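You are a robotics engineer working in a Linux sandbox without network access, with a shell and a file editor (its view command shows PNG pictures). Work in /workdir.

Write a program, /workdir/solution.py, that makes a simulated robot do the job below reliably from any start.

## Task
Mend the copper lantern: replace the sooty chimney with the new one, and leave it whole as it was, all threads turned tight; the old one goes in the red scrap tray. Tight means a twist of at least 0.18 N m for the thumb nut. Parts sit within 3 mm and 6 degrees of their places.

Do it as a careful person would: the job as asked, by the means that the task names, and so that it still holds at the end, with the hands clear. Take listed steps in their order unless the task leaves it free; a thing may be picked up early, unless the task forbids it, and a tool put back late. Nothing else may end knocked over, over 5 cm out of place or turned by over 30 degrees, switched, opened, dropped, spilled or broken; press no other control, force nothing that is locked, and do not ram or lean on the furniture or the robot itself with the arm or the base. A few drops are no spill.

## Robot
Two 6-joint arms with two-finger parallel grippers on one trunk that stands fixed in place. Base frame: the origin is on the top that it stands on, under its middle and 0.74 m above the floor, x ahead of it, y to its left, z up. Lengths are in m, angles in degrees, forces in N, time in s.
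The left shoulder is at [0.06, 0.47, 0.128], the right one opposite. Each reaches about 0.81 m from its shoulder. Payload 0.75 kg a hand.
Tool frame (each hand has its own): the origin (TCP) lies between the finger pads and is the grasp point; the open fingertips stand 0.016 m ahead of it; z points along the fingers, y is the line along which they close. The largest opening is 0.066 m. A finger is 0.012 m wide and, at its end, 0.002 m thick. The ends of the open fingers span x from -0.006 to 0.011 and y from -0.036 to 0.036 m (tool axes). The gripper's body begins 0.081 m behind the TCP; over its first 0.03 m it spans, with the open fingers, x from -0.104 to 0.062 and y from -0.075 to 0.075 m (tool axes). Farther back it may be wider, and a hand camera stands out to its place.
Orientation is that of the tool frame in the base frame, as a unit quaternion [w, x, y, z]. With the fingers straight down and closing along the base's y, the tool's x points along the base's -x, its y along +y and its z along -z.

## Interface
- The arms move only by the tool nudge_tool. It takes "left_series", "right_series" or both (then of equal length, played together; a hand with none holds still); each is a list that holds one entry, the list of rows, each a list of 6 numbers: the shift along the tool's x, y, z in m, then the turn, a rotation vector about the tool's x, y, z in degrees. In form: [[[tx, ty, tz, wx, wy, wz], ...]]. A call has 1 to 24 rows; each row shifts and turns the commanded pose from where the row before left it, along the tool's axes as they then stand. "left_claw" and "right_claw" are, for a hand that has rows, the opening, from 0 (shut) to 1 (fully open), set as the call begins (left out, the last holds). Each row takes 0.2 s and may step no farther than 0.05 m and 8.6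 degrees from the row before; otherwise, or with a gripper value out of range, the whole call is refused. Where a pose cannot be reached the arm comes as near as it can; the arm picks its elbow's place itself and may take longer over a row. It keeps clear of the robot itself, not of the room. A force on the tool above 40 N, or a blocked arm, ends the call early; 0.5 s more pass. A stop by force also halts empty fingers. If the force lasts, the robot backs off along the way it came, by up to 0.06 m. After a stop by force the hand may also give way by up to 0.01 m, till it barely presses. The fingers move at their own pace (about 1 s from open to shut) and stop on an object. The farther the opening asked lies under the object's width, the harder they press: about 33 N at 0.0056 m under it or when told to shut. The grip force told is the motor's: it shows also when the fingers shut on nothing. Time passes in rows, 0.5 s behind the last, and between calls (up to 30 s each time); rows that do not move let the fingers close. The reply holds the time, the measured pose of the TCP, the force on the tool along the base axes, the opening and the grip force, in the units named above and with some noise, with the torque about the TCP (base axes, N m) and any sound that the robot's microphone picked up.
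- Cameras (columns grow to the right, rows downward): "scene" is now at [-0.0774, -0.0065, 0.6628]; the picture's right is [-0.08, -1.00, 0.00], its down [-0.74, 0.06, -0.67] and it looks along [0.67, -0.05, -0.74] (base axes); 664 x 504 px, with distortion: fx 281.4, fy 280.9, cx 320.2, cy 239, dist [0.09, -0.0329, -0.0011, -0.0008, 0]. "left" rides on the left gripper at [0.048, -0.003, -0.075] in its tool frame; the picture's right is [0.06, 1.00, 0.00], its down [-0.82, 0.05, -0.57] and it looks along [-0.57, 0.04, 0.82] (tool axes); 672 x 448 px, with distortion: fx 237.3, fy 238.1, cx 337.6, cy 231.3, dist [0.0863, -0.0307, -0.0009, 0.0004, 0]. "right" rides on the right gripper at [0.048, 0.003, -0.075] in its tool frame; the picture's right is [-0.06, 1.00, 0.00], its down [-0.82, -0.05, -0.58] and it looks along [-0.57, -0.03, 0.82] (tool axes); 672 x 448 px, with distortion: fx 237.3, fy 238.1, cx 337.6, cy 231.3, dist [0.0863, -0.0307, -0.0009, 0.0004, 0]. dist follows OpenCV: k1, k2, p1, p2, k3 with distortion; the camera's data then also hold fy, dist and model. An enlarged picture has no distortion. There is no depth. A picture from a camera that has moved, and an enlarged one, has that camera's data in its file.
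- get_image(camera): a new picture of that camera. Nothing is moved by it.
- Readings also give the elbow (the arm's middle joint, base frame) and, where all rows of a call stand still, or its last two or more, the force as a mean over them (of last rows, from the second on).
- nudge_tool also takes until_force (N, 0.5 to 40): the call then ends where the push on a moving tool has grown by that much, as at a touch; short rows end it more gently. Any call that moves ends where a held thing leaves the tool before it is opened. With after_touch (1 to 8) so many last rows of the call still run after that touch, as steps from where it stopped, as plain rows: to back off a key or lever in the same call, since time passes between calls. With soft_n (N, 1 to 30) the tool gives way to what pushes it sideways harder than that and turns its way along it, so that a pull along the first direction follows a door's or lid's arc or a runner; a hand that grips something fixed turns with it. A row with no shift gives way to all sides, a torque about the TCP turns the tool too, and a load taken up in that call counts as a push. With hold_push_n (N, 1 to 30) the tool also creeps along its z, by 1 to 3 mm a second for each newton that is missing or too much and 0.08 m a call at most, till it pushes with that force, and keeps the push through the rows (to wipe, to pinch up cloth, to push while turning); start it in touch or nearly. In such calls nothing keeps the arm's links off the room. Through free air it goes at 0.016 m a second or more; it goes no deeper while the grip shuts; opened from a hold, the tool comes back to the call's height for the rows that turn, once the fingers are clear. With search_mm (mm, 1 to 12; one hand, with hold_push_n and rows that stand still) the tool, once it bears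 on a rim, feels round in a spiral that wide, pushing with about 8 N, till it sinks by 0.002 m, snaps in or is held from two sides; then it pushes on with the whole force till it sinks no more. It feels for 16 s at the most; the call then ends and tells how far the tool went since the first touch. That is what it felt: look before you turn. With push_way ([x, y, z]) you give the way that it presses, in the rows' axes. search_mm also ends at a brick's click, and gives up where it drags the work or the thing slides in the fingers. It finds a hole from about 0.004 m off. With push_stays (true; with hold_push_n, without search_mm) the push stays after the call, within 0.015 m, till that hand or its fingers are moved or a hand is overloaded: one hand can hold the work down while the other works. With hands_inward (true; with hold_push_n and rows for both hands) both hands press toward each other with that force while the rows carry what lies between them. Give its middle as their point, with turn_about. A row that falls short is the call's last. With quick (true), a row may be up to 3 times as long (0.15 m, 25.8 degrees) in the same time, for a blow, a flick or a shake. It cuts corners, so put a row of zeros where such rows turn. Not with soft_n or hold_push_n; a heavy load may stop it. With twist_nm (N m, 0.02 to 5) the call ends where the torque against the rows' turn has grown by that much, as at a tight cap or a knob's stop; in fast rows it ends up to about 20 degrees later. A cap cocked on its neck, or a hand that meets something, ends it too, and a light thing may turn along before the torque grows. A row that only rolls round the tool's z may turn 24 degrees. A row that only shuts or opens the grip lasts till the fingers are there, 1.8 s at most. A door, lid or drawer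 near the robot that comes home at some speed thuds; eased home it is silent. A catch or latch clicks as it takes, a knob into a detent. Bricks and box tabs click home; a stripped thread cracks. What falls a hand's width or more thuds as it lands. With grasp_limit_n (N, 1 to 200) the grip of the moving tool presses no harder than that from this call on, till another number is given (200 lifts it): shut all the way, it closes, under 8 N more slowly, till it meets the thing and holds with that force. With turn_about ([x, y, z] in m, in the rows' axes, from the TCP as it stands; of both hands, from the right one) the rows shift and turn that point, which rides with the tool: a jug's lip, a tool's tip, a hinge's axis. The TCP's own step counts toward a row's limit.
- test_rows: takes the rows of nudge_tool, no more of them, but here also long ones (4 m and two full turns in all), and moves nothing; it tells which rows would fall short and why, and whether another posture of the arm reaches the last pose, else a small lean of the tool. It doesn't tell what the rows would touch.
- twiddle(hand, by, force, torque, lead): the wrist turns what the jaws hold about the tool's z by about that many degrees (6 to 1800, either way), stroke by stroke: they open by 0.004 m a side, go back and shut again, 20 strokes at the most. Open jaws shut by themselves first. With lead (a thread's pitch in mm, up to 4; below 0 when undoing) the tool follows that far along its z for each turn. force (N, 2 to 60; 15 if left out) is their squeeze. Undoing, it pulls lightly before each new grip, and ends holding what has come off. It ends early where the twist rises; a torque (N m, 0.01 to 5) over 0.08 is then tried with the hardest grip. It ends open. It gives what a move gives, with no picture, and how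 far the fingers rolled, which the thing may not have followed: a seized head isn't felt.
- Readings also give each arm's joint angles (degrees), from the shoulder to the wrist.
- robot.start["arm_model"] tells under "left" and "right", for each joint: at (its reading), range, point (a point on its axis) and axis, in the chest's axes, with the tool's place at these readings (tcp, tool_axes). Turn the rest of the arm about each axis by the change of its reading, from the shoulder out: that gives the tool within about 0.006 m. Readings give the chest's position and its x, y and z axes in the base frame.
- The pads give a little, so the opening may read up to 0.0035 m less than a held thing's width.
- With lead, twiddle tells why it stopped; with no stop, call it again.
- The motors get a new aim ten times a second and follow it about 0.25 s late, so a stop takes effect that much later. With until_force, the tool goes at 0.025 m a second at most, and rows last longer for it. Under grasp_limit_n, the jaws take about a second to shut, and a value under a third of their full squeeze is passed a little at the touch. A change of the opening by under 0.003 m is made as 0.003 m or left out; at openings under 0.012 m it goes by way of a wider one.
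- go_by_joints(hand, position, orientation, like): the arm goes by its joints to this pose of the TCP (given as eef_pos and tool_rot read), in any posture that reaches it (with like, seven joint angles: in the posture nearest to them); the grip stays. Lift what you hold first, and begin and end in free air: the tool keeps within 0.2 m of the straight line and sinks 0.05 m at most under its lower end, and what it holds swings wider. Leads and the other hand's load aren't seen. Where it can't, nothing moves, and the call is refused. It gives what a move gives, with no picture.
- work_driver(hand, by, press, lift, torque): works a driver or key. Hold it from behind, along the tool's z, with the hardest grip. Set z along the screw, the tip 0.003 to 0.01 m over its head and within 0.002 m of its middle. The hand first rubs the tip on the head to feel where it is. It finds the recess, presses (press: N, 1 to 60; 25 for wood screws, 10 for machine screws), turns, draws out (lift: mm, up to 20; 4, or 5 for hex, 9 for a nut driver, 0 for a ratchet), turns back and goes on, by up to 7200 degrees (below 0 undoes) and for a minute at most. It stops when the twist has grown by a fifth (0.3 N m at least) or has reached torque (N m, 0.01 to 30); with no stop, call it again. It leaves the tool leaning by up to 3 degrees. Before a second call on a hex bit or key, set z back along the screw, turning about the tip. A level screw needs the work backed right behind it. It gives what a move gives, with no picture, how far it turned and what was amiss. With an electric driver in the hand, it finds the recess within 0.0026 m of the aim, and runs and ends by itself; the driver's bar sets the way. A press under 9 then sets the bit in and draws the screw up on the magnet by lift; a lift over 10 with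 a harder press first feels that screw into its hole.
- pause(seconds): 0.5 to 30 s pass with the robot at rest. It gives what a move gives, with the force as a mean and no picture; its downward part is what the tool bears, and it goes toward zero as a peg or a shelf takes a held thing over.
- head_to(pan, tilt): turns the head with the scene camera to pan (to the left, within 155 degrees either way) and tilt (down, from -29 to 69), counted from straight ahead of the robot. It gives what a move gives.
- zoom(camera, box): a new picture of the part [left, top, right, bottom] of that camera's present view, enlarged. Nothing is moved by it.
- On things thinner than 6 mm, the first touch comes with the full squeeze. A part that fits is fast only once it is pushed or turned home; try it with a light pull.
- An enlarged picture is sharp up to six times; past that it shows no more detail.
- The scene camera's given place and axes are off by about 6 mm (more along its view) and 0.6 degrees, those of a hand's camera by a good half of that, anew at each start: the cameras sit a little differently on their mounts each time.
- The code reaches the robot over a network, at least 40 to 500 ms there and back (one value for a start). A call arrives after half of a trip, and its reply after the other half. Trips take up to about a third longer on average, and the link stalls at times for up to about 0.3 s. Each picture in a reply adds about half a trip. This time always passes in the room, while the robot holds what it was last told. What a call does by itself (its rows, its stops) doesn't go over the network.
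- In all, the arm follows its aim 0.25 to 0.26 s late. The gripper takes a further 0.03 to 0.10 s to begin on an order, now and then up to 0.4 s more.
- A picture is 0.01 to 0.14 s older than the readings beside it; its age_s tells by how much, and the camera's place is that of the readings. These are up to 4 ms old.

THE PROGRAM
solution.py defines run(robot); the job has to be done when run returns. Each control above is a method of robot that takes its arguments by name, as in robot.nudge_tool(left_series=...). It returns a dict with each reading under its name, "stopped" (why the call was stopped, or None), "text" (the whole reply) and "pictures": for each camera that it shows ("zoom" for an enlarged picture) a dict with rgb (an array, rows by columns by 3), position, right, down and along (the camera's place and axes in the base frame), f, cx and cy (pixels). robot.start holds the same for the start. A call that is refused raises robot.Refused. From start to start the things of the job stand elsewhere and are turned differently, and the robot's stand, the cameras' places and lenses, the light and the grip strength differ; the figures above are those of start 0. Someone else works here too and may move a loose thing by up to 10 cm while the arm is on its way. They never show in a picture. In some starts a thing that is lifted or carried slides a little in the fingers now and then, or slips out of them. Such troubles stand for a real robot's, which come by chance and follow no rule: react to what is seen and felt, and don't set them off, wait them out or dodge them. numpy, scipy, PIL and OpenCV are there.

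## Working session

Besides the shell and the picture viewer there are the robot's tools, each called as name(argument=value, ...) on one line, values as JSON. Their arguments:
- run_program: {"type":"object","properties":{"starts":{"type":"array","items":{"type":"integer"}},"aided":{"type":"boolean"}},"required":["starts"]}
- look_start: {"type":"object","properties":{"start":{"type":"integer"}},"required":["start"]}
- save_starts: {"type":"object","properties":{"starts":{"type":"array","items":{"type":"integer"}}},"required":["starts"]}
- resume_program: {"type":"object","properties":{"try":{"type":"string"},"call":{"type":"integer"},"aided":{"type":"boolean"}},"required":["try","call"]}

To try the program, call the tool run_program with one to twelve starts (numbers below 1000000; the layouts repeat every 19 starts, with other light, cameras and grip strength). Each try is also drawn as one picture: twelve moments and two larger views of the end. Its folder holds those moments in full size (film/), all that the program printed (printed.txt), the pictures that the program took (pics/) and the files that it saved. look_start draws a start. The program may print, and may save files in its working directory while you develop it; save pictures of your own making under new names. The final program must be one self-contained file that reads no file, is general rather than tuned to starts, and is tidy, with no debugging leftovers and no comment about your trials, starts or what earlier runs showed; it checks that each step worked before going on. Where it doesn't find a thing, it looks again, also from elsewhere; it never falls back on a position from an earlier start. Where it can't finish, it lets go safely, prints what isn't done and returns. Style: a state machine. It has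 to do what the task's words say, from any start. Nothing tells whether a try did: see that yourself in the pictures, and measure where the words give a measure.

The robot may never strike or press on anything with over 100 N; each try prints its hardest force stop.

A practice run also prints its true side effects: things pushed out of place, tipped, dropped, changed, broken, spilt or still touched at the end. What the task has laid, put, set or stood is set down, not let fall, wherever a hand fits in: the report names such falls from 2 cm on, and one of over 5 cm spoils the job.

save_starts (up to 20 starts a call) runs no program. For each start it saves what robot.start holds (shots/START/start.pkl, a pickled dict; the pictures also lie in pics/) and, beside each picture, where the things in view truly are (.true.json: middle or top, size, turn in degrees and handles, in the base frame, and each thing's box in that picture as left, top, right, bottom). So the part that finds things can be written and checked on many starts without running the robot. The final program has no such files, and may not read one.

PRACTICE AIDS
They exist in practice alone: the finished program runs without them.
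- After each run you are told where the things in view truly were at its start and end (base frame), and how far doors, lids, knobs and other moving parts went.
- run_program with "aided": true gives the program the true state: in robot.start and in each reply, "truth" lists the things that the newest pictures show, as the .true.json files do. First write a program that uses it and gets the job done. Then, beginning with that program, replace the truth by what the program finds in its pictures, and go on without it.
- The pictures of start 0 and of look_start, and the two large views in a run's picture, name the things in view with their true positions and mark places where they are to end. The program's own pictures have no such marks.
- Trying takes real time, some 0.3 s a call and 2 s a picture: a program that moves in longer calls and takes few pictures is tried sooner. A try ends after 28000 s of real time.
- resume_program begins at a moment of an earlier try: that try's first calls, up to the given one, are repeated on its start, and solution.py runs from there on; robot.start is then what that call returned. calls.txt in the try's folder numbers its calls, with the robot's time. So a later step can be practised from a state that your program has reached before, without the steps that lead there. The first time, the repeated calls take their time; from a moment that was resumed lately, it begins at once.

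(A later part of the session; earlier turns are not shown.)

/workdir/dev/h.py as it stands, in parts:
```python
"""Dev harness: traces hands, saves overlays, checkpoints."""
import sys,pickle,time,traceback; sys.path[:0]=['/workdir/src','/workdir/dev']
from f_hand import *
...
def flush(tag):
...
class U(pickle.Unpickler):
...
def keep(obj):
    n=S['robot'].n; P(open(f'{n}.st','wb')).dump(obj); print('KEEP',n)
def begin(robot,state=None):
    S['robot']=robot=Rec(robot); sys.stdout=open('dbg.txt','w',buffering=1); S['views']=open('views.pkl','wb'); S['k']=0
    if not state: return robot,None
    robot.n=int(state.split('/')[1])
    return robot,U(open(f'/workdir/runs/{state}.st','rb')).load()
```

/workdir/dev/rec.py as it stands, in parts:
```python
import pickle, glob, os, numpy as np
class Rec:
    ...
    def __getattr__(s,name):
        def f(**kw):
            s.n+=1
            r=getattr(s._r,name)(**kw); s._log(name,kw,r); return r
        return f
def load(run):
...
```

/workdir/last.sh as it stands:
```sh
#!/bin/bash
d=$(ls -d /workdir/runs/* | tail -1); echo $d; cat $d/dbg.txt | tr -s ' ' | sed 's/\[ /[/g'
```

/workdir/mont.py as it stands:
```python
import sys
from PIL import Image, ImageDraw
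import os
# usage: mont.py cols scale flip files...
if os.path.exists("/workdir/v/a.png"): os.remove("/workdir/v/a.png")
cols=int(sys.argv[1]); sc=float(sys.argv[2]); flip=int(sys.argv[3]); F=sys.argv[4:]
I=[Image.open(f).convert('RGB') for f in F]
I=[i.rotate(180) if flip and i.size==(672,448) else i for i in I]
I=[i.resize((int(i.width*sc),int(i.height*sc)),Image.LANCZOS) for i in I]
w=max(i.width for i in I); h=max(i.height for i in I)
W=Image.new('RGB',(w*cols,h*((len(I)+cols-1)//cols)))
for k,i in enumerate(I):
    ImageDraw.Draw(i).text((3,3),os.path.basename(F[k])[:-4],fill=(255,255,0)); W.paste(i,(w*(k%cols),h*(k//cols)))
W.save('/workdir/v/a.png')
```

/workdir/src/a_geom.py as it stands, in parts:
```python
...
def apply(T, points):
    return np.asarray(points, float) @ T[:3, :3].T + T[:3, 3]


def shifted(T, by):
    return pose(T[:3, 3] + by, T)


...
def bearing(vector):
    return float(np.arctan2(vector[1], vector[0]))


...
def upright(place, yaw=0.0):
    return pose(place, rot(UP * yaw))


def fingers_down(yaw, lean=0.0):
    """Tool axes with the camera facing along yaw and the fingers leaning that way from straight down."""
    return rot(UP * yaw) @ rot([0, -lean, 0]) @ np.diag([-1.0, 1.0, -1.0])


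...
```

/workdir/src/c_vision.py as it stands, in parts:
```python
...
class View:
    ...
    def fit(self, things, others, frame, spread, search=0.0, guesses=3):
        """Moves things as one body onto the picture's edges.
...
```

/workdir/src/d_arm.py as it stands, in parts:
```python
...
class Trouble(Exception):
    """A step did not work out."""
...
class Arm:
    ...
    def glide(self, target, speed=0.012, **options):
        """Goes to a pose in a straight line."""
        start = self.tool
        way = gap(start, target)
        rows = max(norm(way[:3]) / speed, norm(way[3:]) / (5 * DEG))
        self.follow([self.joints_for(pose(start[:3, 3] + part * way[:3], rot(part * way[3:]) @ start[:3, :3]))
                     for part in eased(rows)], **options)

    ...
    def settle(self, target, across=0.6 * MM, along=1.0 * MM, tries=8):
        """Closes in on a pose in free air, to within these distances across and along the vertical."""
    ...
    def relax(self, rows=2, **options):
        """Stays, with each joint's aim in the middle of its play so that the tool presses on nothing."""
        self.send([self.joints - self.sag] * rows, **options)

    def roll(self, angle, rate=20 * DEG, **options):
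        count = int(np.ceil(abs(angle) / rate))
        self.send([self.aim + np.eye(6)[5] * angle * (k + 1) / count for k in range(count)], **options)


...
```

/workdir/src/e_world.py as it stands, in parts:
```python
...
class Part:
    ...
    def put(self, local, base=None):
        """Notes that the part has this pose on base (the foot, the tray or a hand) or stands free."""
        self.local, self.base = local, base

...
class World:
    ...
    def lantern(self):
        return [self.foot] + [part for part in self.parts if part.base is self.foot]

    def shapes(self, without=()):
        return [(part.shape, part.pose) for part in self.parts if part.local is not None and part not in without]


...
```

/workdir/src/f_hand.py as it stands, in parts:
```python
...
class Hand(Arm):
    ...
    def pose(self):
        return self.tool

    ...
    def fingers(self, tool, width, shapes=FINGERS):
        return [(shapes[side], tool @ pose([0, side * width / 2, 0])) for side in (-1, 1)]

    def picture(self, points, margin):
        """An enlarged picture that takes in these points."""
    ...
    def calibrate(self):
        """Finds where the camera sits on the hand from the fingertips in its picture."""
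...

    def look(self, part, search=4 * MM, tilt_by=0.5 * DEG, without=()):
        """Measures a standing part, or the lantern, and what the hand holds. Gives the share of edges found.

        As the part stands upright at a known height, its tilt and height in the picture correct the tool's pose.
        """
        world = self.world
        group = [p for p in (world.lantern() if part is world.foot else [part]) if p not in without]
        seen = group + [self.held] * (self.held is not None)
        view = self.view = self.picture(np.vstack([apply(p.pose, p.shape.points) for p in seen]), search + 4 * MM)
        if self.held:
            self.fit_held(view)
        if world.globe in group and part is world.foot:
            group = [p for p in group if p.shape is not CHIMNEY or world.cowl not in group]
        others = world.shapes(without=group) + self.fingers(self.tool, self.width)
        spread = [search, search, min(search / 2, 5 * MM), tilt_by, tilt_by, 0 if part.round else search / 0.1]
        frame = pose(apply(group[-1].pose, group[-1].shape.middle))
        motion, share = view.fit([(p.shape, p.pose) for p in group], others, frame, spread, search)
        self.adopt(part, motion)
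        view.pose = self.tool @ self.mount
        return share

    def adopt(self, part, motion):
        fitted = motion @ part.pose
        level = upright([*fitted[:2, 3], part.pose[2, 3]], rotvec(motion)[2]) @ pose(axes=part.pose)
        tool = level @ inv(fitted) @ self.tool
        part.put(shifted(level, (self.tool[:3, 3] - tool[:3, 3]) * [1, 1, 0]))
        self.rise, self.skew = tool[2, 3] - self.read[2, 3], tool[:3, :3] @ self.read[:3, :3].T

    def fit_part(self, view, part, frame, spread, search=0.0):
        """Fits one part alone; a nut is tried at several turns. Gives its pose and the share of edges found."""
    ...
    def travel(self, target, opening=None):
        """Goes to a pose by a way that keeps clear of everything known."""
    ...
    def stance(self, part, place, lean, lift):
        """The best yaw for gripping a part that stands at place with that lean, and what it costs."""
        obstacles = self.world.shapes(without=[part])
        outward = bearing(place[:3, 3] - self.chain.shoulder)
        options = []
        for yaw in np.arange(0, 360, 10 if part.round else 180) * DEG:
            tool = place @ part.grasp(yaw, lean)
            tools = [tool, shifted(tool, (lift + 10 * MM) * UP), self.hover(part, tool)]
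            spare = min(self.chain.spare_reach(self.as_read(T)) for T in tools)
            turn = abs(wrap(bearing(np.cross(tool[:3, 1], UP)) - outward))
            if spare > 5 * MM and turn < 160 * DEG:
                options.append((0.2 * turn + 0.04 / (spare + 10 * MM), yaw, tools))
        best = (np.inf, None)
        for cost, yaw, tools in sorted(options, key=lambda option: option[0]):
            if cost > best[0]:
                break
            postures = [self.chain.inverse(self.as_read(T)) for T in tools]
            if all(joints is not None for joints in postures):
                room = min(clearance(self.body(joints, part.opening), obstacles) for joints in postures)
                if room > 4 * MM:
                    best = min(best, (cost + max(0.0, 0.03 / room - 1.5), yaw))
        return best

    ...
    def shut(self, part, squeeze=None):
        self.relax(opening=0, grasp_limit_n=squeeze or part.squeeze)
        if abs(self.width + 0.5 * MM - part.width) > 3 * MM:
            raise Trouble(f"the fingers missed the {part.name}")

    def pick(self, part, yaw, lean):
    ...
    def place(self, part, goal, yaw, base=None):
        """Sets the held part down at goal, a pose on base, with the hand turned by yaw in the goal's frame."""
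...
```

```bash
cd /workdir && python3 mont.py 3 0.9 0 runs/014_start0/o{002,003,022,026,027,029}.jpg; ./last.sh | sed -n '/KEEP 67/,/NUT 2/p' | grep '^ #' | cut -c1-150
```

```text
 #68 110.7 r run/glide 3 [259.4 -71.8 206.6] lag [0.3 0.4 0.5 -0.9 -0.1 0.9] F [-2.5 -7.1 -2.8] Tz 0.01 w 37.7
 #69 116.4 r travel/sweep 3 [258.6 -71.2 219.8] lag [0.9 1.6 0.5 -1.3 -0. 0.8] F [-1.3 -0.3 -3.6] Tz -0.07 w 37.7
 #71 122.7 r travel/sweep 26 [195. -60.4 276.2] lag [0.1 1.6 0.3 -0.9 0.3 1.3] F [0.2 0.9 -1.4] Tz -0.08 w 37.7
 #72 124.3 r travel/sweep 5 [262. -69.2 233.7] lag [0.7 0.3 -0.6 -0.8 0.3 0.9] F [0. 1.3 3.5] Tz -0.06 w 37.7
 #74 125.8 r settle/glide 3 [259. -69.7 218.2] lag [-0.1 1.7 -0.7 -0.8 0.6 0.4] F [4.2 8.2 2.8] Tz 0.08 w 37.7
 #76 127.2 r settle/glide 3 [259.2 -69.9 207.8] lag [0.8 1.8 -1. -1.1 0.8 0.3] F [3. 7.8 2.7] Tz 0.02 w 37.7
 #77 128.1 r pick/settle 2 [259.4 -69.9 205.7] lag [0.7 1.8 -1. -1.1 0.8 0.3] F [1.9 8. 1.8] Tz 0.01 w 37.7
 #78 129.1 r shut/relax 2 [259.3 -69.8 205.3] lag [0.3 1.1 -0.3 -0.9 0.3 0.6] F [2.8 4.7 2.7] Tz 0.0 w 24.8
 #79 130.1 r pick/creep 2 [258.8 -70.3 207.1] lag [0.4 1.7 0.3 -1. 0.1 0.6] F [1.6 2.6 -2.8] Tz 0.06 w 24.5
 #80 131.1 r pick/creep 2 [259. -70.4 209. ] lag [0.8 0.4 0.5 -1.1 0.1 0.6] F [-3.7 -6. -2.7] Tz 0.05 w 24.5
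 #81 132.1 r pick/creep 2 [259.3 -70.2 211.5] lag [0.8 0.4 0.6 -1.1 0. 1. ] F [-3.2 -7.3 -3.6] Tz -0.05 w 24.5
 #82 133.0 r pick/creep 2 [259.4 -70.1 211.6] lag [0.8 0.3 0.8 -1.1 -0.2 1. ] F [-3.1 -5.5 -3.7] Tz -0.1 w 24.5
 #83 134.2 r settle/glide 3 [257.8 -69.4 222.4] lag [0.1 0.5 0.3 -1.2 0.4 1. ] F [-3.8 -7.6 -4.1] Tz -0.06 w 24.5
 #85 137.9 r travel/sweep 6 [333.4 -131.8 236.1] lag [0.8 1.4 -0.5 -0.8 0.3 0.3] F [5.4 6.3 2.9] Tz 0.06 w 24.5
 #86 140.3 r travel/sweep 9 [393.9 -162.6 47.1] lag [0.4 0.1 -0.7 -0.8 0.7 1.2] F [0.4 1.6 2.3] Tz -0.1 w 24.5
 #87 141.3 r place/creep 2 [391. -161.2 43.8] lag [-0.4 0.1 -0.5 -1. 0.4 1.1] F [1.2 -0.2 0.9] Tz -0.05 w 24.5
 #88 142.3 r place/creep 2 [390.4 -160.6 42.4] lag [-0.3 -0. -0.5 -1. 0.6 1.1] F [1.2 0. 2.3] Tz -0.03 w 24.5
 #89 143.2 r place/creep 2 [390.3 -160.6 39.2] lag [-0.3 0. -0.4 -0.6 0.4 0.7] F [1.8 0.4 2. ] Tz -0.1 w 24.5
 #90 144.2 r place/creep 2 [391.2 -159.9 37.5] lag [-0.3 0.1 0.4 -0.7 0.6 0. ] F [-4.6 -5.1 0.5] Tz 0.05 w 24.5
 #91 145.3 r place/creep 2 [391.8 -161.1 35.2] lag [0.3 0.1 -0.6 -0.9 0.6 0.4] F [1.8 1.2 1.1] Tz 0.09 w 24.5
 #92 146.3 r place/creep 2 [390.8 -160.8 32.2] lag [-0.3 0. -0.3 -0.9 0.2 0.9] F [1.3 1.4 1.8] Tz -0.03 w 24.5
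 #93 147.2 r place/creep 2 [390.7 -161. 31.8] lag [0.3 -0.2 -0.4 -1. 0.4 0.8] F [-1.2 -1.1 5.8] Tz -0.06 w 24.5
 #94 148.2 r place/creep 2 [390.7 -161. 31.7] lag [-0.4 -0.3 -0.4 -0.9 0.6 0.2] F [0.6 -1.4 7.8] Tz 0.05 w 24.5
 #95 149.2 r place/creep 2 [390.5 -160.9 31.7] lag [-0.4 -0.5 -0.5 -0.7 0.8 0.2] F [0.1 -1.6 9.5] Tz 0.04 w 24.5
 #96 150.2 r place/relax 2 [390.1 -161.5 31.9] lag [0. 0.7 0. -1. 0.5 0.6] F [-0.4 -1.3 -1. ] Tz 0.01 w 24.5
 #97 151.2 r place/relax 2 [389.9 -161.2 32. ] lag [0. 0.7 0.1 -0.8 0.2 0.7] F [2.1 1.9 -1.8] Tz 0.0 w 37.7
 #98 152.7 r place/glide 5 [389.8 -161. 57.9] lag [0.4 1.5 0.3 -0.9 0.4 0.8] F [-0.9 0.7 -3.8] Tz -0.08 w 37.7
 #100 156.2 r travel/sweep 5 [388.9 -159.4 140.4] lag [0.5 1.5 0.3 -0.8 0.3 0.8] F [-0.8 -0.5 -3. ] Tz -0.09 w 37.7
 #101 161.3 r travel/sweep 23 [370.5 -47.7 240.1] lag [-0.1 0.5 -0.1 -0.9 0.6 -0.2] F [-6.2 -8. -4.5] Tz 0.08 w 37.7
 #102 162.7 r travel/sweep 4 [329.3 -0.7 229.1] lag [-0.1 0.7 -0.2 -0.7 0.5 0.1] F [-4.4 -9. -4.7] Tz 0.05 w 37.7
 #105 164.8 r settle/glide 5 [327.9 -0. 195.1] lag [0.5 1.4 -1.4 -1.1 1.1 -0. ] F [-6. -10.4 -4.9] Tz -0.01 w 37.7
 #106 165.8 r unscrew/settle 2 [326.6 -0.7 194.8] lag [0.5 2.9 -2.2 -1. 1.3 -0.1] F [4.1 6.4 0.8] Tz 0.04 w 37.7
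 #107 166.8 r unscrew/settle 2 [326.2 -0.9 195. ] lag [-0.2 3.1 -2.4 -0.8 1.5 0.1] F [2.9 4.6 -0.2] Tz 0.08 w 37.7
 #108 167.8 r shut/relax 2 [326.3 -0.4 195.2] lag [0.2 2. -1.5 -0.9 1. 0.3] F [-1.3 -2.2 0.2] Tz 0.03 w 24.1
 #109 171.6 r unscrew/roll 16 [326.3 -0.6 196.1] lag [0.2 2. -1.6 -0.9 1.1 0.9] F [2.3 5.3 2.4] Tz -0.13 w 24.1
 #110 172.6 r unscrew/relax 2 [327.4 0.1 195. ] lag [0.2 2.1 -1.4 -1.1 0.8 0.1] F [6.6 10. 4.3] Tz -0.02 w 38.1
 #111 175.9 r unscrew/roll 13 [326.8 -0.9 194.4] lag [0.1 2.1 -1.3 -0.9 1. -0.4] F [-1.3 -3.9 -3.4] Tz 0.09 w 38.1
 #113 177.1 r unscrew/settle 2 [326. -0.8 194.2] lag [-0.2 3.1 -2.5 -0.8 1.5 0.3] F [5.2 8.6 1.7] Tz 0.03 w 38.1
 #114 178.4 r shut/relax 2 [326.2 -0.3 194.3] lag [0.2 1.8 -1.1 -1. 0.7 0.4] F [4.6 6.7 2. ] Tz 0.02 w 24.8
 #115 182.4 r unscrew/roll 16 [326.5 -0.5 195.3] lag [0.2 1.8 -1.2 -1.1 0.7 0.9] F [-5.6 -8.7 -3. ] Tz -0.14 w 24.8
 #116 183.4 r unscrew/relax 2 [327.3 0.6 194.4] lag [0.2 2.2 -1.6 -1. 0.9 0. ] F [5.5 10.1 4.4] Tz 0.06 w 37.7
 #117 186.6 r unscrew/roll 13 [327.1 -0.3 195. ] lag [0.2 2.1 -1.5 -1.1 1. -0.4] F [2.3 3.2 0.8] Tz 0.01 w 37.7
 #119 187.8 r unscrew/settle 2 [327.2 3.5 196.3] lag [-0.1 3. -1.8 -1. 1.4 0.4] F [3.8 5.9 0.7] Tz 0.02 w 37.7
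 #120 188.8 r unscrew/settle 2 [326.4 3. 193.3] lag [-0.1 2.4 -1.5 -0.9 0.7 0.8] F [7.2 12.6 4.4] Tz -0.05 w 37.7
 #121 189.8 r shut/relax 2 [326.1 2.5 193. ] lag [0.2 1.9 -1.5 -1. 1.1 0.6] F [-2. -2.4 -0.1] Tz 0.06 w 25.8
 #122 193.9 r unscrew/roll 16 [325. 5.2 191.7] lag [0.5 1.8 -1.1 -1. 0.3 0.7] F [2.3 5.4 0.3] Tz -0.12 w 24.8
 #123 194.9 r unscrew/relax 2 [324.3 4.6 191.5] lag [0.2 1.9 -1.6 -0.9 1.3 0.6] F [-1.1 -0.9 -0.6] Tz -0.02 w 37.7
 #124 198.0 r unscrew/roll 13 [342.5 -5.9 192.8] lag [-1.6 1.7 -1.5 -1.9 1.1 -0.5] F [3.3 -3.9 0.9] Tz 0.16 w 37.4
```

View /workdir/v/a.png

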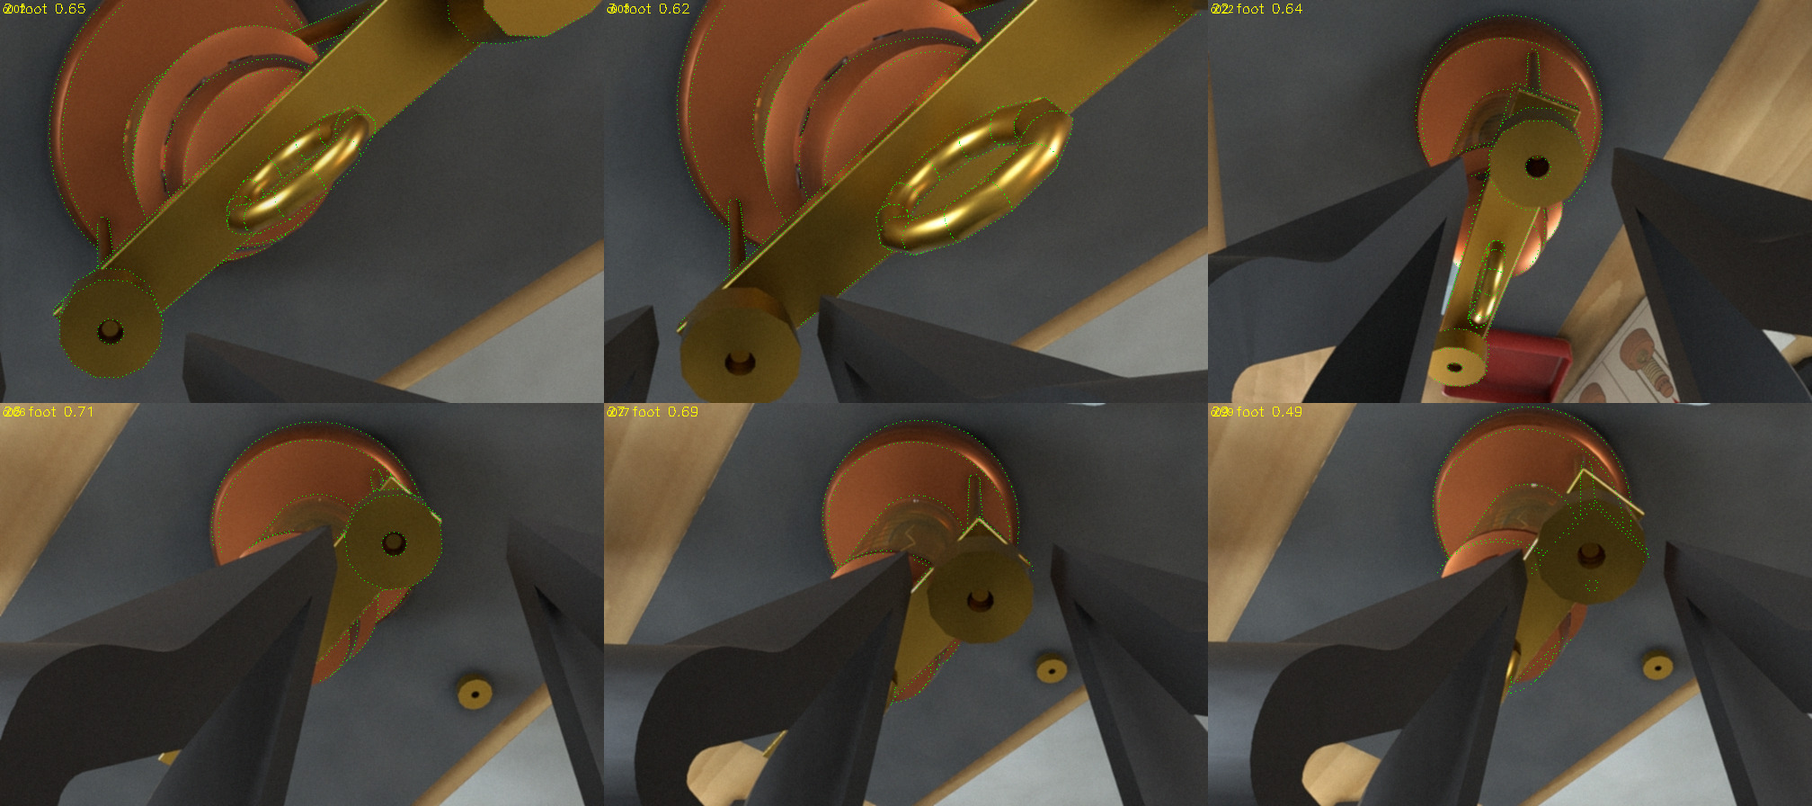

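```bash
cd /workdir && python3 - <<'E'
s=open('src/f_hand.py').read()
s=s.replace("def look(self, part, search=4 * MM, tilt_by=0.5 * DEG, without=()):","def look(self, part, search=4 * MM, tilt_by=0.5 * DEG, without=(), rise_by=0.0):")
s=s.replace("min(search / 2, 5 * MM), tilt_by","rise_by, tilt_by")
s=s.replace("        self.adopt(part, motion)\n","        if share < 0.4:\n            raise Trouble(f\"the {part.name} is not where it was\")\n        self.adopt(part, motion)\n")
open('src/f_hand.py','w').write(s)
s=open('dev/h.py').read()
s+='''def from_truth(W,robot):
    T={t['name']:t for t in (robot.start['truth']['things'] if isinstance(robot.start['truth'],dict) else robot.start['truth'])}
    for p,n in ((W.foot,'lantern foot'),(W.new,'new chimney'),(W.tray,'red scrap tray')): p.put(upright([*T[n]['centre'][:2],.01],T[n]['yaw']*DEG))
def snap(R,part,tag='snap'):
    g=R.world.lantern() if part is R.world.foot else [part]
    v=R.picture(np.vstack([apply(p.pose,p.shape.points) for p in g]),10*MM)
    v.fit([(p.shape,p.pose) for p in g],R.world.shapes(g)+R.fingers(R.tool,R.width),pose(apply(part.pose,part.shape.middle)),[6*MM]*3+[1*DEG]*3,10*MM); flush(tag+' '+part.name)
'''
open('dev/h.py','w').write(s)
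E
cat > solution.py <<'E'
import sys; sys.path[:0]=['/workdir/dev']
from h import *
def unscrew(R,W,nut):
    out=bearing(nut.pose[:3,3]-R.chain.shoulder)
    def tool(): return pose(nut.pose[:3,3]+0.010*UP,fingers_down(out-150*DEG))@pose([0,0,-0.011])
    R.travel(shifted(tool(),0.035*UP),nut.opening)
    if nut is W.nuts[0]: R.look(W.foot,20*MM,3*DEG,rise_by=5*MM); R.look(W.foot,rise_by=2*MM)
    else: R.look(W.foot,10*MM,0)
    for k in range(9):
        R.settle(tool(),0.7*MM,1*MM,4)
        R.shut(nut,40 if k==0 else 12)
        R.roll(-300*DEG); R.relax(opening=nut.opening); R.roll(300*DEG,24*DEG)
        R.look(W.foot,4*MM,0,without=[nut])
        T,sh=R.fit_part(R.view,nut,nut.pose,[2*MM,2*MM,3*MM,.3*DEG,.3*DEG,20*DEG],4*MM); flush('nut')
        L=inv(W.foot.pose)@T; nut.put(upright(L[:3,3],bearing(L[:3,0])),W.foot); print('NUT',k,(L[:3,3]/MM).round(1),round(bearing(L[:3,0])/DEG%30))
def move(R,W,part,goal,base=None):
    best=(np.inf,)
    for lean in np.arange(0,51,5)*DEG:
        if 5*lean>best[0]: break
        a=R.stance(part,part.pose,lean,part.lift if part.base is W.foot else 0); b=R.stance(part,(base.pose if base else np.eye(4))@goal,lean,part.lift if base is W.foot else 0)
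        if a[0]+b[0]+5*lean<best[0]: best=(a[0]+b[0]+5*lean,lean,a[1],b[1])
    print('MOVE',part.name,best)
    R.pick(part,best[2],best[1]); R.look(W.foot,4*MM,0); R.place(part,goal,best[3],base); R.look(base or part,4*MM,0); keep((R,W))
def around(R,part,h,views):
    c=part.pose[:3,3]+h*UP; out=bearing(c-R.chain.shoulder)
    for dy,lean,d in views:
        C=pose(c,fingers_down(out+dy*DEG,lean*DEG)); T=C@pose(-(R.mount[:3,3]+d*np.array([-0.17,0,0.985])))
        try: R.travel(T,WIDEST); snap(R,part)
        except Trouble as e: print('skip',part.name,dy,lean,d,e)
def run(robot):
    robot,_=begin(robot); W=World(); R=Hand(robot,'right',W); L=Hand(robot,'left',W); R.other,L.other=L,R
    from_truth(W,robot)
    R.calibrate()
    L.travel(pose([.25,.40,.36],fingers_down(0)))
    spot=lambda x,y,a=0: W.foot.pose@upright([x,y,0],a*DEG)
    for nut,s in zip(W.nuts,[spot(-.0,-.17),spot(.06,-.16)]):
        unscrew(R,W,nut); keep((R,W)); nut.lift=7*MM
        R.glide(R.tool@pose([0,0,-3*MM]))
        move(R,W,nut,s)
    for part,s in ((W.yoke,spot(-.11,-.15,-5)),(W.cowl,spot(-.17,-.05)),(W.globe,spot(-.2,.06)),(W.old,spot(-.11,.09))):
        move(R,W,part,s)
    around(R,W.foot,0.04,[(-40,-5,.27),(0,-5,.27),(50,-5,.27),(60,0,.19),(60,0,.15),(-70,0,.15),(-70,30,.17),(60,30,.17),(60,45,.25),(-70,45,.25)])
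    keep((R,W))
    for p in (W.old,W.globe,W.cowl,W.yoke):
        around(R,p,p.shape.top/2,[(0,0,.11+p.shape.top/2),(-90,25,.14),(-90,45,.15),(90,25,.14),(90,45,.15)])
    keep((R,W))
E
```

```text
(no output)
```

run_program(starts=[6], aided=true)

```text
start 6: the program crashed; ended at 0 s after 0 calls; force stops 0; side effects: none; picture: runs/015_start6/film.png
truly, at the start (base frame, m): new chimney middle [0.39, 0.066, 0.046], turned 75.0 degrees; ribbed amber globe middle [0.255, -0.071, 0.093], turned 45.0 degrees; copper cowl middle [0.255, -0.071, 0.152], turned 45.0 degrees; brass yoke middle [0.255, -0.071, 0.189], turned 45.0 degrees; thumb nut middle [0.219, -0.106, 0.184], turned 45.0 degrees; thumb nut middle [0.29, -0.035, 0.184], turned 45.0 degrees; sooty chimney middle [0.255, -0.071, 0.084], turned 45.0 degrees; scrap top [0.481, 0.014, 0.014], turned 45.0 degrees; lantern leaflet middle [0.278, 0.369, 0.133], turned 57.0 degrees
truly, at the end (base frame, m): new chimney middle [0.39, 0.066, 0.046], turned 75.0 degrees; ribbed amber globe middle [0.255, -0.071, 0.093], turned 45.0 degrees; copper cowl middle [0.255, -0.071, 0.152], turned 45.0 degrees; brass yoke middle [0.255, -0.071, 0.189], turned 45.0 degrees; thumb nut middle [0.219, -0.106, 0.184], turned 45.0 degrees; thumb nut middle [0.29, -0.035, 0.184], turned 45.0 degrees; sooty chimney middle [0.255, -0.071, 0.084], turned 45.0 degrees; scrap top [0.481, 0.014, 0.014], turned 45.0 degrees; lantern leaflet middle [0.278, 0.369, 0.133], turned 57.0 degrees
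Traceback (most recent call last):
  File "solution.py", line 32, in run
    from_truth(W,robot)
    ~~~~~~~~~~^^^^^^^^^
  File "/workdir/dev/h.py", line 72, in from_truth
    for p,n in ((W.foot,'lantern foot'),(W.new,'new chimney'),(W.tray,'red scrap tray')): p.put(upright([*T[n]['centre'][:2],.01],T[n]['yaw']*DEG))
                                                                                                          ~^^^
KeyError: 'lantern foot'
```

```bash
cd /workdir && ./last.sh | grep -v '^ #\|^ fit\|travel' | cut -c1-160 | head -120
```

```text
/workdir/runs/015_start6
```

```bash
cd /workdir && sed -i "s/(W.foot,'lantern foot')/(W.foot,'brass yoke')/; s/(W.tray,'red scrap tray')/(W.tray,'scrap')/; s/\*T\[n\]\['centre'\]\[:2\]/*T[n].get('centre',T[n].get('top'))[:2]/" dev/h.py
```

```text
(no output)
```

run_program(starts=[6], aided=true)

```text
start 6: the program crashed; ended at 311 s after 198 calls; force stops 0; side effects: none; picture: runs/016_start6/film.png
truly, at the start (base frame, m): new chimney middle [0.39, 0.066, 0.046], turned 75.0 degrees; ribbed amber globe middle [0.255, -0.071, 0.093], turned 45.0 degrees; copper cowl middle [0.255, -0.071, 0.152], turned 45.0 degrees; brass yoke middle [0.255, -0.071, 0.189], turned 45.0 degrees; thumb nut middle [0.219, -0.106, 0.184], turned 45.0 degrees; thumb nut middle [0.29, -0.035, 0.184], turned 45.0 degrees; sooty chimney middle [0.255, -0.071, 0.084], turned 45.0 degrees; scrap top [0.481, 0.014, 0.014], turned 45.0 degrees; lantern leaflet middle [0.278, 0.369, 0.133], turned 57.0 degrees
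truly, at the end (base frame, m): new chimney middle [0.39, 0.066, 0.046], turned 75.0 degrees; ribbed amber globe middle [0.255, -0.071, 0.093], turned 45.0 degrees; copper cowl middle [0.255, -0.071, 0.152], turned 45.0 degrees; brass yoke middle [0.255, -0.071, 0.189], turned 45.0 degrees; thumb nut middle [0.378, -0.194, 0.018], turned -151.0 degrees; thumb nut middle [0.412, -0.146, 0.018], turned -153.0 degrees; sooty chimney middle [0.255, -0.071, 0.084], turned 45.0 degrees; scrap top [0.481, 0.014, 0.014], turned 45.0 degrees; grey work board middle [0.283, -0.099, 0.005], turned 45.0 degrees; red scrap tray middle [0.481, 0.014, 0.023], turned 45.0 degrees; lantern foot middle [0.255, -0.071, 0.1], turned 45.0 degrees; lantern leaflet middle [0.278, 0.369, 0.133], turned 57.0 degrees
Traceback (most recent call last):
  File "solution.py", line 41, in run
    move(R,W,part,s)
    ~~~~^^^^^^^^^^^^
  File "solution.py", line 23, in move
    R.pick(part,best[2],best[1]); R.look(W.foot,4*MM,0); R.place(part,goal,best[3],base); R.look(base or part,4*MM,0); keep((R,W))
                ~~~~^^^
IndexError: tuple index out of range
```

```bash
cd /workdir && ./last.sh | grep -v '^ #\|^ fit\|travel' | cut -c1-160 | head -120
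```

```text
/workdir/runs/016_start6
calib [1.5 -1.8 2.7 0.2 -0.3 0.1]
 look foot [250.3 -65.9 10. ] 42.7 rise 1.6 skew [-1.2 -0.5 0. ]
 look foot [250.2 -66.2 10. ] 42.8 rise 1.8 skew [-1.5 -0.5 0. ]
 look foot [249.8 -66.5 10. ] 43.0 rise 1.8 skew [-1.5 -0.5 0. ]
NUT 0 [-49.9 0.4 168.9] 30
 look foot [250. -67. 10.] 42.8 rise 1.8 skew [-1.5 -0.5 0. ]
NUT 1 [-50. 0.4 170. ] 0
 look foot [250.2 -67.1 10. ] 42.7 rise 1.8 skew [-1.5 -0.5 0. ]
NUT 2 [-50. 0.4 170.8] 30
 look foot [249.8 -67.1 10. ] 42.8 rise 1.8 skew [-1.5 -0.5 0. ]
NUT 3 [-49.9 0.4 171.5] 0
 look foot [249.8 -66.7 10. ] 42.9 rise 1.8 skew [-1.5 -0.5 0. ]
NUT 4 [-49.9 0.4 172.4] 1
 look foot [249.9 -66.5 10. ] 43.0 rise 1.8 skew [-1.5 -0.5 0. ]
NUT 5 [-50. 0.4 173.3] 1
 look foot [249.9 -66.4 10. ] 43.1 rise 1.8 skew [-1.5 -0.5 0. ]
NUT 6 [-50.2 0.4 174. ] 1
 look foot [249.8 -67. 10. ] 43.0 rise 1.8 skew [-1.5 -0.5 0. ]
NUT 7 [-49.7 0.7 174.4] 2
 look foot [249.8 -66.9 10. ] 43.0 rise 1.8 skew [-1.5 -0.5 0. ]
NUT 8 [-49.6 0.6 174.5] 1
KEEP 62
MOVE thumb nut (np.float64(3.2084339569316134), np.float64(0.0), np.float64(5.061454830783556), np.float64(0.0))
PICK thumb nut [290, 0]
 look foot [249.7 -66.2 10. ] 43.3 rise 2.2 skew [-2. -0.6 0. ]
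 look foot [249.8 -66.1 10. ] 43.3 rise 2.2 skew [-2. -0.7 0. ]
pick thumb nut -> None
 look foot [250.3 -66. 10. ] 42.9 rise 2.2 skew [-2. -0.7 0. ] held [4.3 -0.1 19.9] [0.7 0.5]
PLACE thumb nut [0]
place thumb nut -> 0.0019117839693385957
 look thumb nut [377.7 -189.4 10. ] 116.2 rise 2.2 skew [-2. -0.7 0. ]
KEEP 97
 look foot [248.1 -64.8 10. ] 42.7 rise 2.2 skew [-2. -0.7 0. ]
 look foot [247.2 -64.9 10. ] 41.2 rise 2.2 skew [-2. -0.7 0. ]
NUT 0 [51.1 1.9 169.8] 3
 look foot [247.2 -65.2 10. ] 41.3 rise 2.2 skew [-2. -0.7 0. ]
NUT 1 [51.2 2. 170.7] 3
 look foot [247.2 -64.8 10. ] 40.7 rise 2.2 skew [-2. -0.7 0. ]
NUT 2 [51.2 2.3 171.4] 3
 look foot [247.3 -65. 10. ] 41.3 rise 2.2 skew [-2. -0.7 0. ]
NUT 3 [51.3 2.1 172.5] 3
 look foot [247.7 -65.4 10. ] 41.4 rise 2.2 skew [-2. -0.7 0. ]
NUT 4 [51.2 2.1 173.2] 2
 look foot [247.7 -65.1 10. ] 40.9 rise 2.2 skew [-2. -0.7 0. ]
NUT 5 [51.1 2.4 174. ] 4
 look foot [247.5 -65.4 10. ] 41.5 rise 2.2 skew [-2. -0.7 0. ]
NUT 6 [51.2 1.9 174.9] 3
 look foot [247.6 -65.3 10. ] 41.6 rise 2.2 skew [-2. -0.7 0. ]
NUT 7 [51.4 1.7 174.7] 3
 look foot [247.4 -65.3 10. ] 41.2 rise 2.2 skew [-2. -0.7 0. ]
NUT 8 [51.5 2.1 175.2] 5
KEEP 167
MOVE thumb nut (np.float64(3.8377148482754597), np.float64(0.0), np.float64(4.537856055185257), np.float64(0.0))
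PICK thumb nut [260, 0]
 look foot [247.1 -64.3 10. ] 43.3 rise 2.0 skew [-2.2 0.8 0. ]
 look foot [247.1 -64. 10. ] 43.2 rise 2.0 skew [-2.4 0.8 0. ]
pick thumb nut -> None
 look foot [247. -64.1 10. ] 43.3 rise 2.0 skew [-2.4 0.8 0. ] held [5. 0.1 20.1] [0.3 -0.7]
PLACE thumb nut [0]
place thumb nut -> 0.001771287074574933
 look thumb nut [409.9 -140.9 10. ] 144.5 rise 2.0 skew [-2.4 0.8 0. ]
KEEP 198
MOVE yoke (inf,)
```

```bash
cd /workdir && python3 - <<'E'
s=open('src/f_hand.py').read()
s=s.replace("tools = [tool, shifted(tool, (lift","tools = [shifted(tool, 6 * MM * UP), shifted(tool, (lift")
open('src/f_hand.py','w').write(s)
s=open('dev/rec.py').read()
s=s.replace("            r=getattr(s._r,name)(**kw); s._log","            t=time.time(); r=getattr(s._r,name)(**kw); r['real']=time.time()-t; s._log").replace("import pickle,","import time, pickle,")
open('dev/rec.py','w').write(s)
s=open('solution.py').read()
a=s.index("    robot,_=begin"); b=s.index("    for part,s in")
s=s[:a]+"""    robot,(R,W)=begin(robot,'016_start6/198')
    spot=lambda x,y,a=0: W.foot.pose@upright([x,y,0],a*DEG)
"""+s[b:]
open('solution.py','w').write(s)
E
cat > t.py <<'E'
import sys; sys.path[:0]=['/workdir/dev']
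from h import *
R,W=U(open('runs/016_start6/198.st','rb')).load()
spot=lambda x,y,a=0: W.foot.pose@upright([x,y,0],a*DEG)
for part,s in ((W.yoke,spot(-.11,-.15,-5)),(W.cowl,spot(-.17,-.05)),(W.globe,spot(-.2,.06)),(W.old,spot(-.11,.09))):
    t=time.time(); print(part.name,np.array(R.stance(part,part.pose,0,part.lift))/[1,DEG],np.array(R.stance(part,s,0,0))/[1,DEG],time.time()-t); part.put(s)
E
python3 t.py
```

```text
yoke [3.4 0. ] [1. 0.] 0.018511533737182617
cowl [ 0.4 20. ] [ 0.2 20. ] 0.02282094955444336
globe [ 0.9 20. ] [ 0.2 50. ] 0.1641542911529541
sooty chimney [ 2.5 30. ] [ 0.2 40. ] 0.18410825729370117
```

resume_program(try="016_start6", call=198, aided=false)

```text
start 6: the program ran to its end; ended at 676 s after 243 calls; force stops 1, the hardest at 42 N; side effects: none; picture: runs/017_start6/film.png
truly, at the start (base frame, m): new chimney middle [0.39, 0.066, 0.046], turned 75.0 degrees; ribbed amber globe middle [0.255, -0.071, 0.093], turned 45.0 degrees; copper cowl middle [0.255, -0.071, 0.152], turned 45.0 degrees; brass yoke middle [0.255, -0.071, 0.189], turned 45.0 degrees; thumb nut middle [0.219, -0.106, 0.184], turned 45.0 degrees; thumb nut middle [0.29, -0.035, 0.184], turned 45.0 degrees; sooty chimney middle [0.255, -0.071, 0.084], turned 45.0 degrees; scrap top [0.481, 0.014, 0.014], turned 45.0 degrees; lantern leaflet middle [0.278, 0.369, 0.133], turned 57.0 degrees
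truly, at the end (base frame, m): new chimney middle [0.39, 0.066, 0.046], turned 75.0 degrees; ribbed amber globe middle [0.071, -0.163, 0.055], turned 79.0 degrees; copper cowl middle [0.164, -0.222, 0.03], turned 47.0 degrees; brass yoke middle [0.272, -0.254, 0.027], turned 41.0 degrees; thumb nut middle [0.379, -0.194, 0.018], turned -151.0 degrees; thumb nut middle [0.412, -0.146, 0.018], turned -153.0 degrees; sooty chimney middle [0.114, -0.078, 0.046], turned 56.0 degrees; scrap top [0.481, 0.014, 0.014], turned 45.0 degrees; grey work board middle [0.283, -0.099, 0.005], turned 45.0 degrees; lantern foot middle [0.258, -0.046, 0.1], turned 21.0 degrees; lantern leaflet middle [0.278, 0.369, 0.133], turned 57.0 degrees; red scrap tray middle [0.481, 0.014, 0.023], turned 45.0 degrees
```

```bash
cd /workdir && ./last.sh | grep -v '^ #\|^ fit\|travel' | cut -c1-160 | head -120; python3 -c "
import sys,glob; sys.path[:0]=['dev']
import rec,collections
L,_=rec.load(sorted(glob.glob('runs/*'))[-1]); D=collections.defaultdict(list)
for n,k,d in L[1:]: D[n].append(d['real'])
for n in D: print(n,len(D[n]),sum(D[n]))"
```

```text
/workdir/runs/017_start6
MOVE yoke (np.float64(4.352448883245742), np.float64(0.0), np.float64(0.0), np.float64(0.0))
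PICK yoke [0, 0]
 look foot [249.7 -65.8 10. ] 43.2 rise 2.0 skew [-2.2 -0.7 -0. ]
 look foot [249.9 -65.1 10. ] 43.2 rise 2.0 skew [-2.1 -0.6 -0. ]
pick yoke -> None
 look foot [249.2 -65.2 10. ] 43.9 rise 2.0 skew [-2.1 -0.6 -0. ] held [3.6 -0.2 18.5] [1.5 0.4]
PLACE yoke [0]
place yoke -> -0.00038852169564597416
 look yoke [270.8 -248.8 10. ] 37.9 rise 2.0 skew [-2.1 -0.6 -0. ]
KEEP 241
MOVE cowl (np.float64(0.6155669833297299), np.float64(0.0), np.float64(0.3490658503988659), np.float64(0.3490658503988659))
PICK cowl [20, 0]
 look foot [249.2 -65. 10. ] 42.8 rise 2.0 skew [-2.1 -0.4 0. ]
 look foot [248.8 -64.7 10. ] 42.8 rise 2.0 skew [-2.1 -0.4 0. ]
pick cowl -> None
 look foot [248.8 -65.4 10. ] 42.5 rise 2.0 skew [-2.1 -0.4 0. ] held [3.4 -0.1 31.5] [2.3 0.2]
PLACE cowl [20]
place cowl -> -0.0015686465519922574
 look cowl [158.4 -215.7 10. ] 43.1 rise 2.0 skew [-2.1 -0.4 0. ]
KEEP 278
MOVE globe (np.float64(1.1293064054038577), np.float64(0.0), np.float64(0.3490658503988659), np.float64(0.8726646259971648))
PICK globe [20, 0]
 look foot [248.2 -65.2 10. ] 42.2 rise 1.9 skew [-2.3 -0.1 0. ]
 look foot [248.7 -65.2 10. ] 42.2 rise 2.0 skew [-2. -0.1 0. ]
pick globe -> None
 look foot [248.7 -65.1 10. ] 42.5 rise 2.0 skew [-2. -0.1 0. ] held [3.1 0.2 80.8] [0.4 -0.2]
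PLACE globe [50]
place globe -> 0.0017638021512323965
 look globe [62.8 -157.4 10. ] 73.6 rise 2.0 skew [-2. -0.1 0. ]
KEEP 306
MOVE sooty chimney (np.float64(2.6884890075872296), np.float64(0.0), np.float64(0.5235987755982988), np.float64(0.6981317007977318))
PICK sooty chimney [30, 0]
 look foot [248.3 -65.1 10. ] 41.8 rise 2.0 skew [-2.2 -0.1 0. ]
 look foot [248.5 -65.2 10. ] 41.9 rise 2.0 skew [-2.1 0. 0. ]
pick sooty chimney -> None
 look foot [248.1 -65.2 10. ] 41.8 rise 2.0 skew [-2.1 0. 0. ] held [4.2 -0.5 65.5] [0.2 -0.1]
PLACE sooty chimney [40]
place sooty chimney -> 0.0035926683700451267
 look sooty chimney [105.1 -74.3 10. ] 53.4 rise 2.0 skew [-2.1 0. 0. ]
KEEP 340
KEEP 369
skip sooty chimney 90 45 0.15 stopped in row 3 (right hand): the force on the tool passed its limit at 42 N (the readings are from after the stop); the commande
KEEP 441
nudge_tool 198 347.19847416877747
zoom 45 25.837546586990356
```

```bash
cd /workdir && ./last.sh | sed -n '/KEEP 340/,/skip/p' | cut -c1-150 | tail -32; python3 mont.py 4 0.7 0 runs/017_start6/o0{01,05,09,13,16,19,20,22,24,25,28,29}.jpg;  python3 -c "
import sys,glob; sys.path[:0]=['dev']
import rec
L,_=rec.load('runs/017_start6')
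for i,(n,k,d) in enumerate(L):
    if 372<i+198<386 and 'time' in d: print(i+198,d['right_joint angles'],d['right_elbow'])"
```

```text
 fit 24 461 0.33 [8.6 6.6 -2.4 -0. -0.7 0.1]
 #365 520.6 r travel/sweep 5 [259. -136.1 264.8] lag [0.1 0.7 1.1 -0.9 -1.1 0.4] F [0.1 -0.1 -3.4] Tz -0.02 w 65.9
 #367 528.3 r travel/sweep 33 [129.8 -56.3 251.6] lag [-0.3 1.2 0.4 -0.3 0.6 0.1] F [1.7 -7.1 -2.9] Tz 0.08 w 65.9
 #368 529.9 r travel/sweep 5 [130.7 -57.5 177. ] lag [-0.3 2. -0. -0.4 0.5 0.1] F [-1. 6.9 0.1] Tz 0.02 w 65.9
 travel 0.9 s 0.025 [40. 40.]
 fit 25 460 0.41 [-2.7 3.8 -9.5 0.1 1.1 0.4]
KEEP 369
 #370 532.1 r travel/sweep 3 [130.6 -57. 186.8] lag [0.4 1.1 0.6 -0.7 0.4 1.1] F [0.1 -6.1 -1.9] Tz 0.02 w 65.9
 #371 536.3 r travel/sweep 18 [107.3 -48.8 200.3] lag [0.9 2. 0.6 -1.3 0. 1.5] F [-0.5 0.7 -2.6] Tz -0.06 w 65.9
 #372 537.9 r travel/sweep 5 [110.9 -47.8 119.4] lag [0.8 1.2 -0.7 -1.6 0.3 1.8] F [-0.7 0.5 2.2] Tz -0.1 w 65.9
 travel 0.9 s 0.025 [40. 20.1]
 fit 26 388 0.62 [-0.5 1.3 8.6 0.2 0.7 0.1]
 #374 540.6 r travel/sweep 5 [49.4 -60.7 157.7] lag [-0.2 2.2 0.9 -0.8 -0.6 0.6] F [0.2 -0.3 -3.8] Tz 0.09 w 65.9
 #375 544.6 r travel/sweep 17 [101.4 -75.9 130.4] lag [-0.5 1.2 -0.5 -0.3 0.6 0.3] F [-0.1 0.9 0.8] Tz 0.03 w 65.9
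 #376 545.7 r travel/sweep 3 [100.6 -74.8 117.1] lag [-0.4 2.3 -0.6 -0.5 0.7 0.4] F [0.7 6.5 0.1] Tz 0.03 w 65.9
 travel 1.1 s 0.025 [21. 17.1]
 fit 27 326 0.63 [-5.6 1.2 3.6 0.1 -0.7 -0.5]
 #378 548.1 r travel/sweep 4 [101.2 -76.8 156.9] lag [0.4 2.1 1.2 -1.1 -0.2 1.7] F [0.2 0.1 -3.1] Tz -0.03 w 65.9
 #379 549.9 r travel/sweep 6 [67.1 -71.6 157.4] lag [-0.4 1.3 0.5 -0.2 0.4 0.6] F [3.4 -5.4 -1.3] Tz 0.07 w 65.9
 #380 551.1 r travel/sweep 4 [68.2 -69.6 129.8] lag [-0.6 0.8 -2.4 0.2 3. -1.9] F [-0.5 0.4 1.3] Tz 0.01 w 65.9 right hand out of reach, approached as
 travel 0.9 s 0.025 [17.1 16.3]
 fit 28 282 0.74 [-9.5 -0.7 -0.4 -0.2 0.5 -0.1]
 #382 553.7 r travel/sweep 5 [67.5 -66.1 220.3] lag [0.3 3. -2.4 -0.4 2.6 -1.1] F [-0.7 -1. -4.4] Tz 0.01 w 65.9
 #384 562.5 r travel/sweep 38 [109.3 -78.8 130.8] lag [0.7 1. -1.8 -1.8 2.1 3.3] F [1. 6. -0.4] Tz 0.01 w 65.9
 #385 563.6 r travel/sweep 3 [110. -76.7 116. ] lag [0.7 -0.4 -1.5 -1.8 2. 2.8] F [0. 0.6 2.4] Tz -0.05 w 65.9
 travel 0.9 s 0.025 [21.5 -1.2]
 fit 29 311 0.56 [1.8 1.2 -0.9 -0.6 -1.7 0. ]
 #387 566.5 r travel/sweep 5 [107.5 -73.6 203.1] lag [0.4 1.7 -1.6 -1.3 2. 2.3] F [0.3 0. -4.1] Tz 0.04 w 65.9
 #388 568.2 r travel/sweep 6 [132. -73.7 141.6] lag [2.1 -2.2 -2. -0.5 1.6 2.8] F [-7. -5.2 18.3] Tz -0.41 w 65.9
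 #389 569.7 r travel/sweep 3 [131.7 -72.5 140.8] lag [0. 0. 0. 0. 0. 0.] F [-0.1 0.1 -1.2] Tz 0.01 w 65.9 stops so far: 1, the hardest at 42 N stopped
 travel 1.1 s 0.025 [-0.8 -14.1]
skip sooty chimney 90 45 0.15 stopped in row 3 (right hand): the force on the tool passed its limit at 42 N (the readings are from after the stop); th
374 [91.6, 10.6, 0.0, 90.2, -0.1, 78.9, 8.3] [0.0568, -0.356, 0.4121]
375 [95.8, 12.8, 0.0, 96.2, -24.4, 78.5, 109.2] [0.0471, -0.346, 0.4072]
376 [96.2, 12.5, 0.0, 99.4, -25.7, 73.9, 111.8] [0.047, -0.3481, 0.4079]
378 [96.2, 11.0, 0.0, 93.7, -25.0, 82.3, 107.9] [0.0469, -0.3551, 0.4109]
379 [107.6, 18.7, 0.0, 89.8, -39.6, 93.1, 119.8] [0.0141, -0.3239, 0.393]
380 [107.6, 20.1, 0.0, 93.3, -40.2, 88.3, 123.8] [0.012, -0.3181, 0.3889]
382 [107.4, 17.4, 0.0, 79.8, -41.0, 102.4, 110.9] [0.0161, -0.3298, 0.3969]
383 [84.0, 13.5, 0.0, 91.8, 1.3, 85.8, -29.4] [0.0729, -0.343, 0.4059]
384 [71.3, 11.2, 0.0, 98.0, 23.9, 76.2, -105.7] [0.0969, -0.359, 0.4112]
385 [70.6, 12.2, 0.0, 100.0, 25.8, 73.2, -111.4] [0.0999, -0.3551, 0.4089]
```

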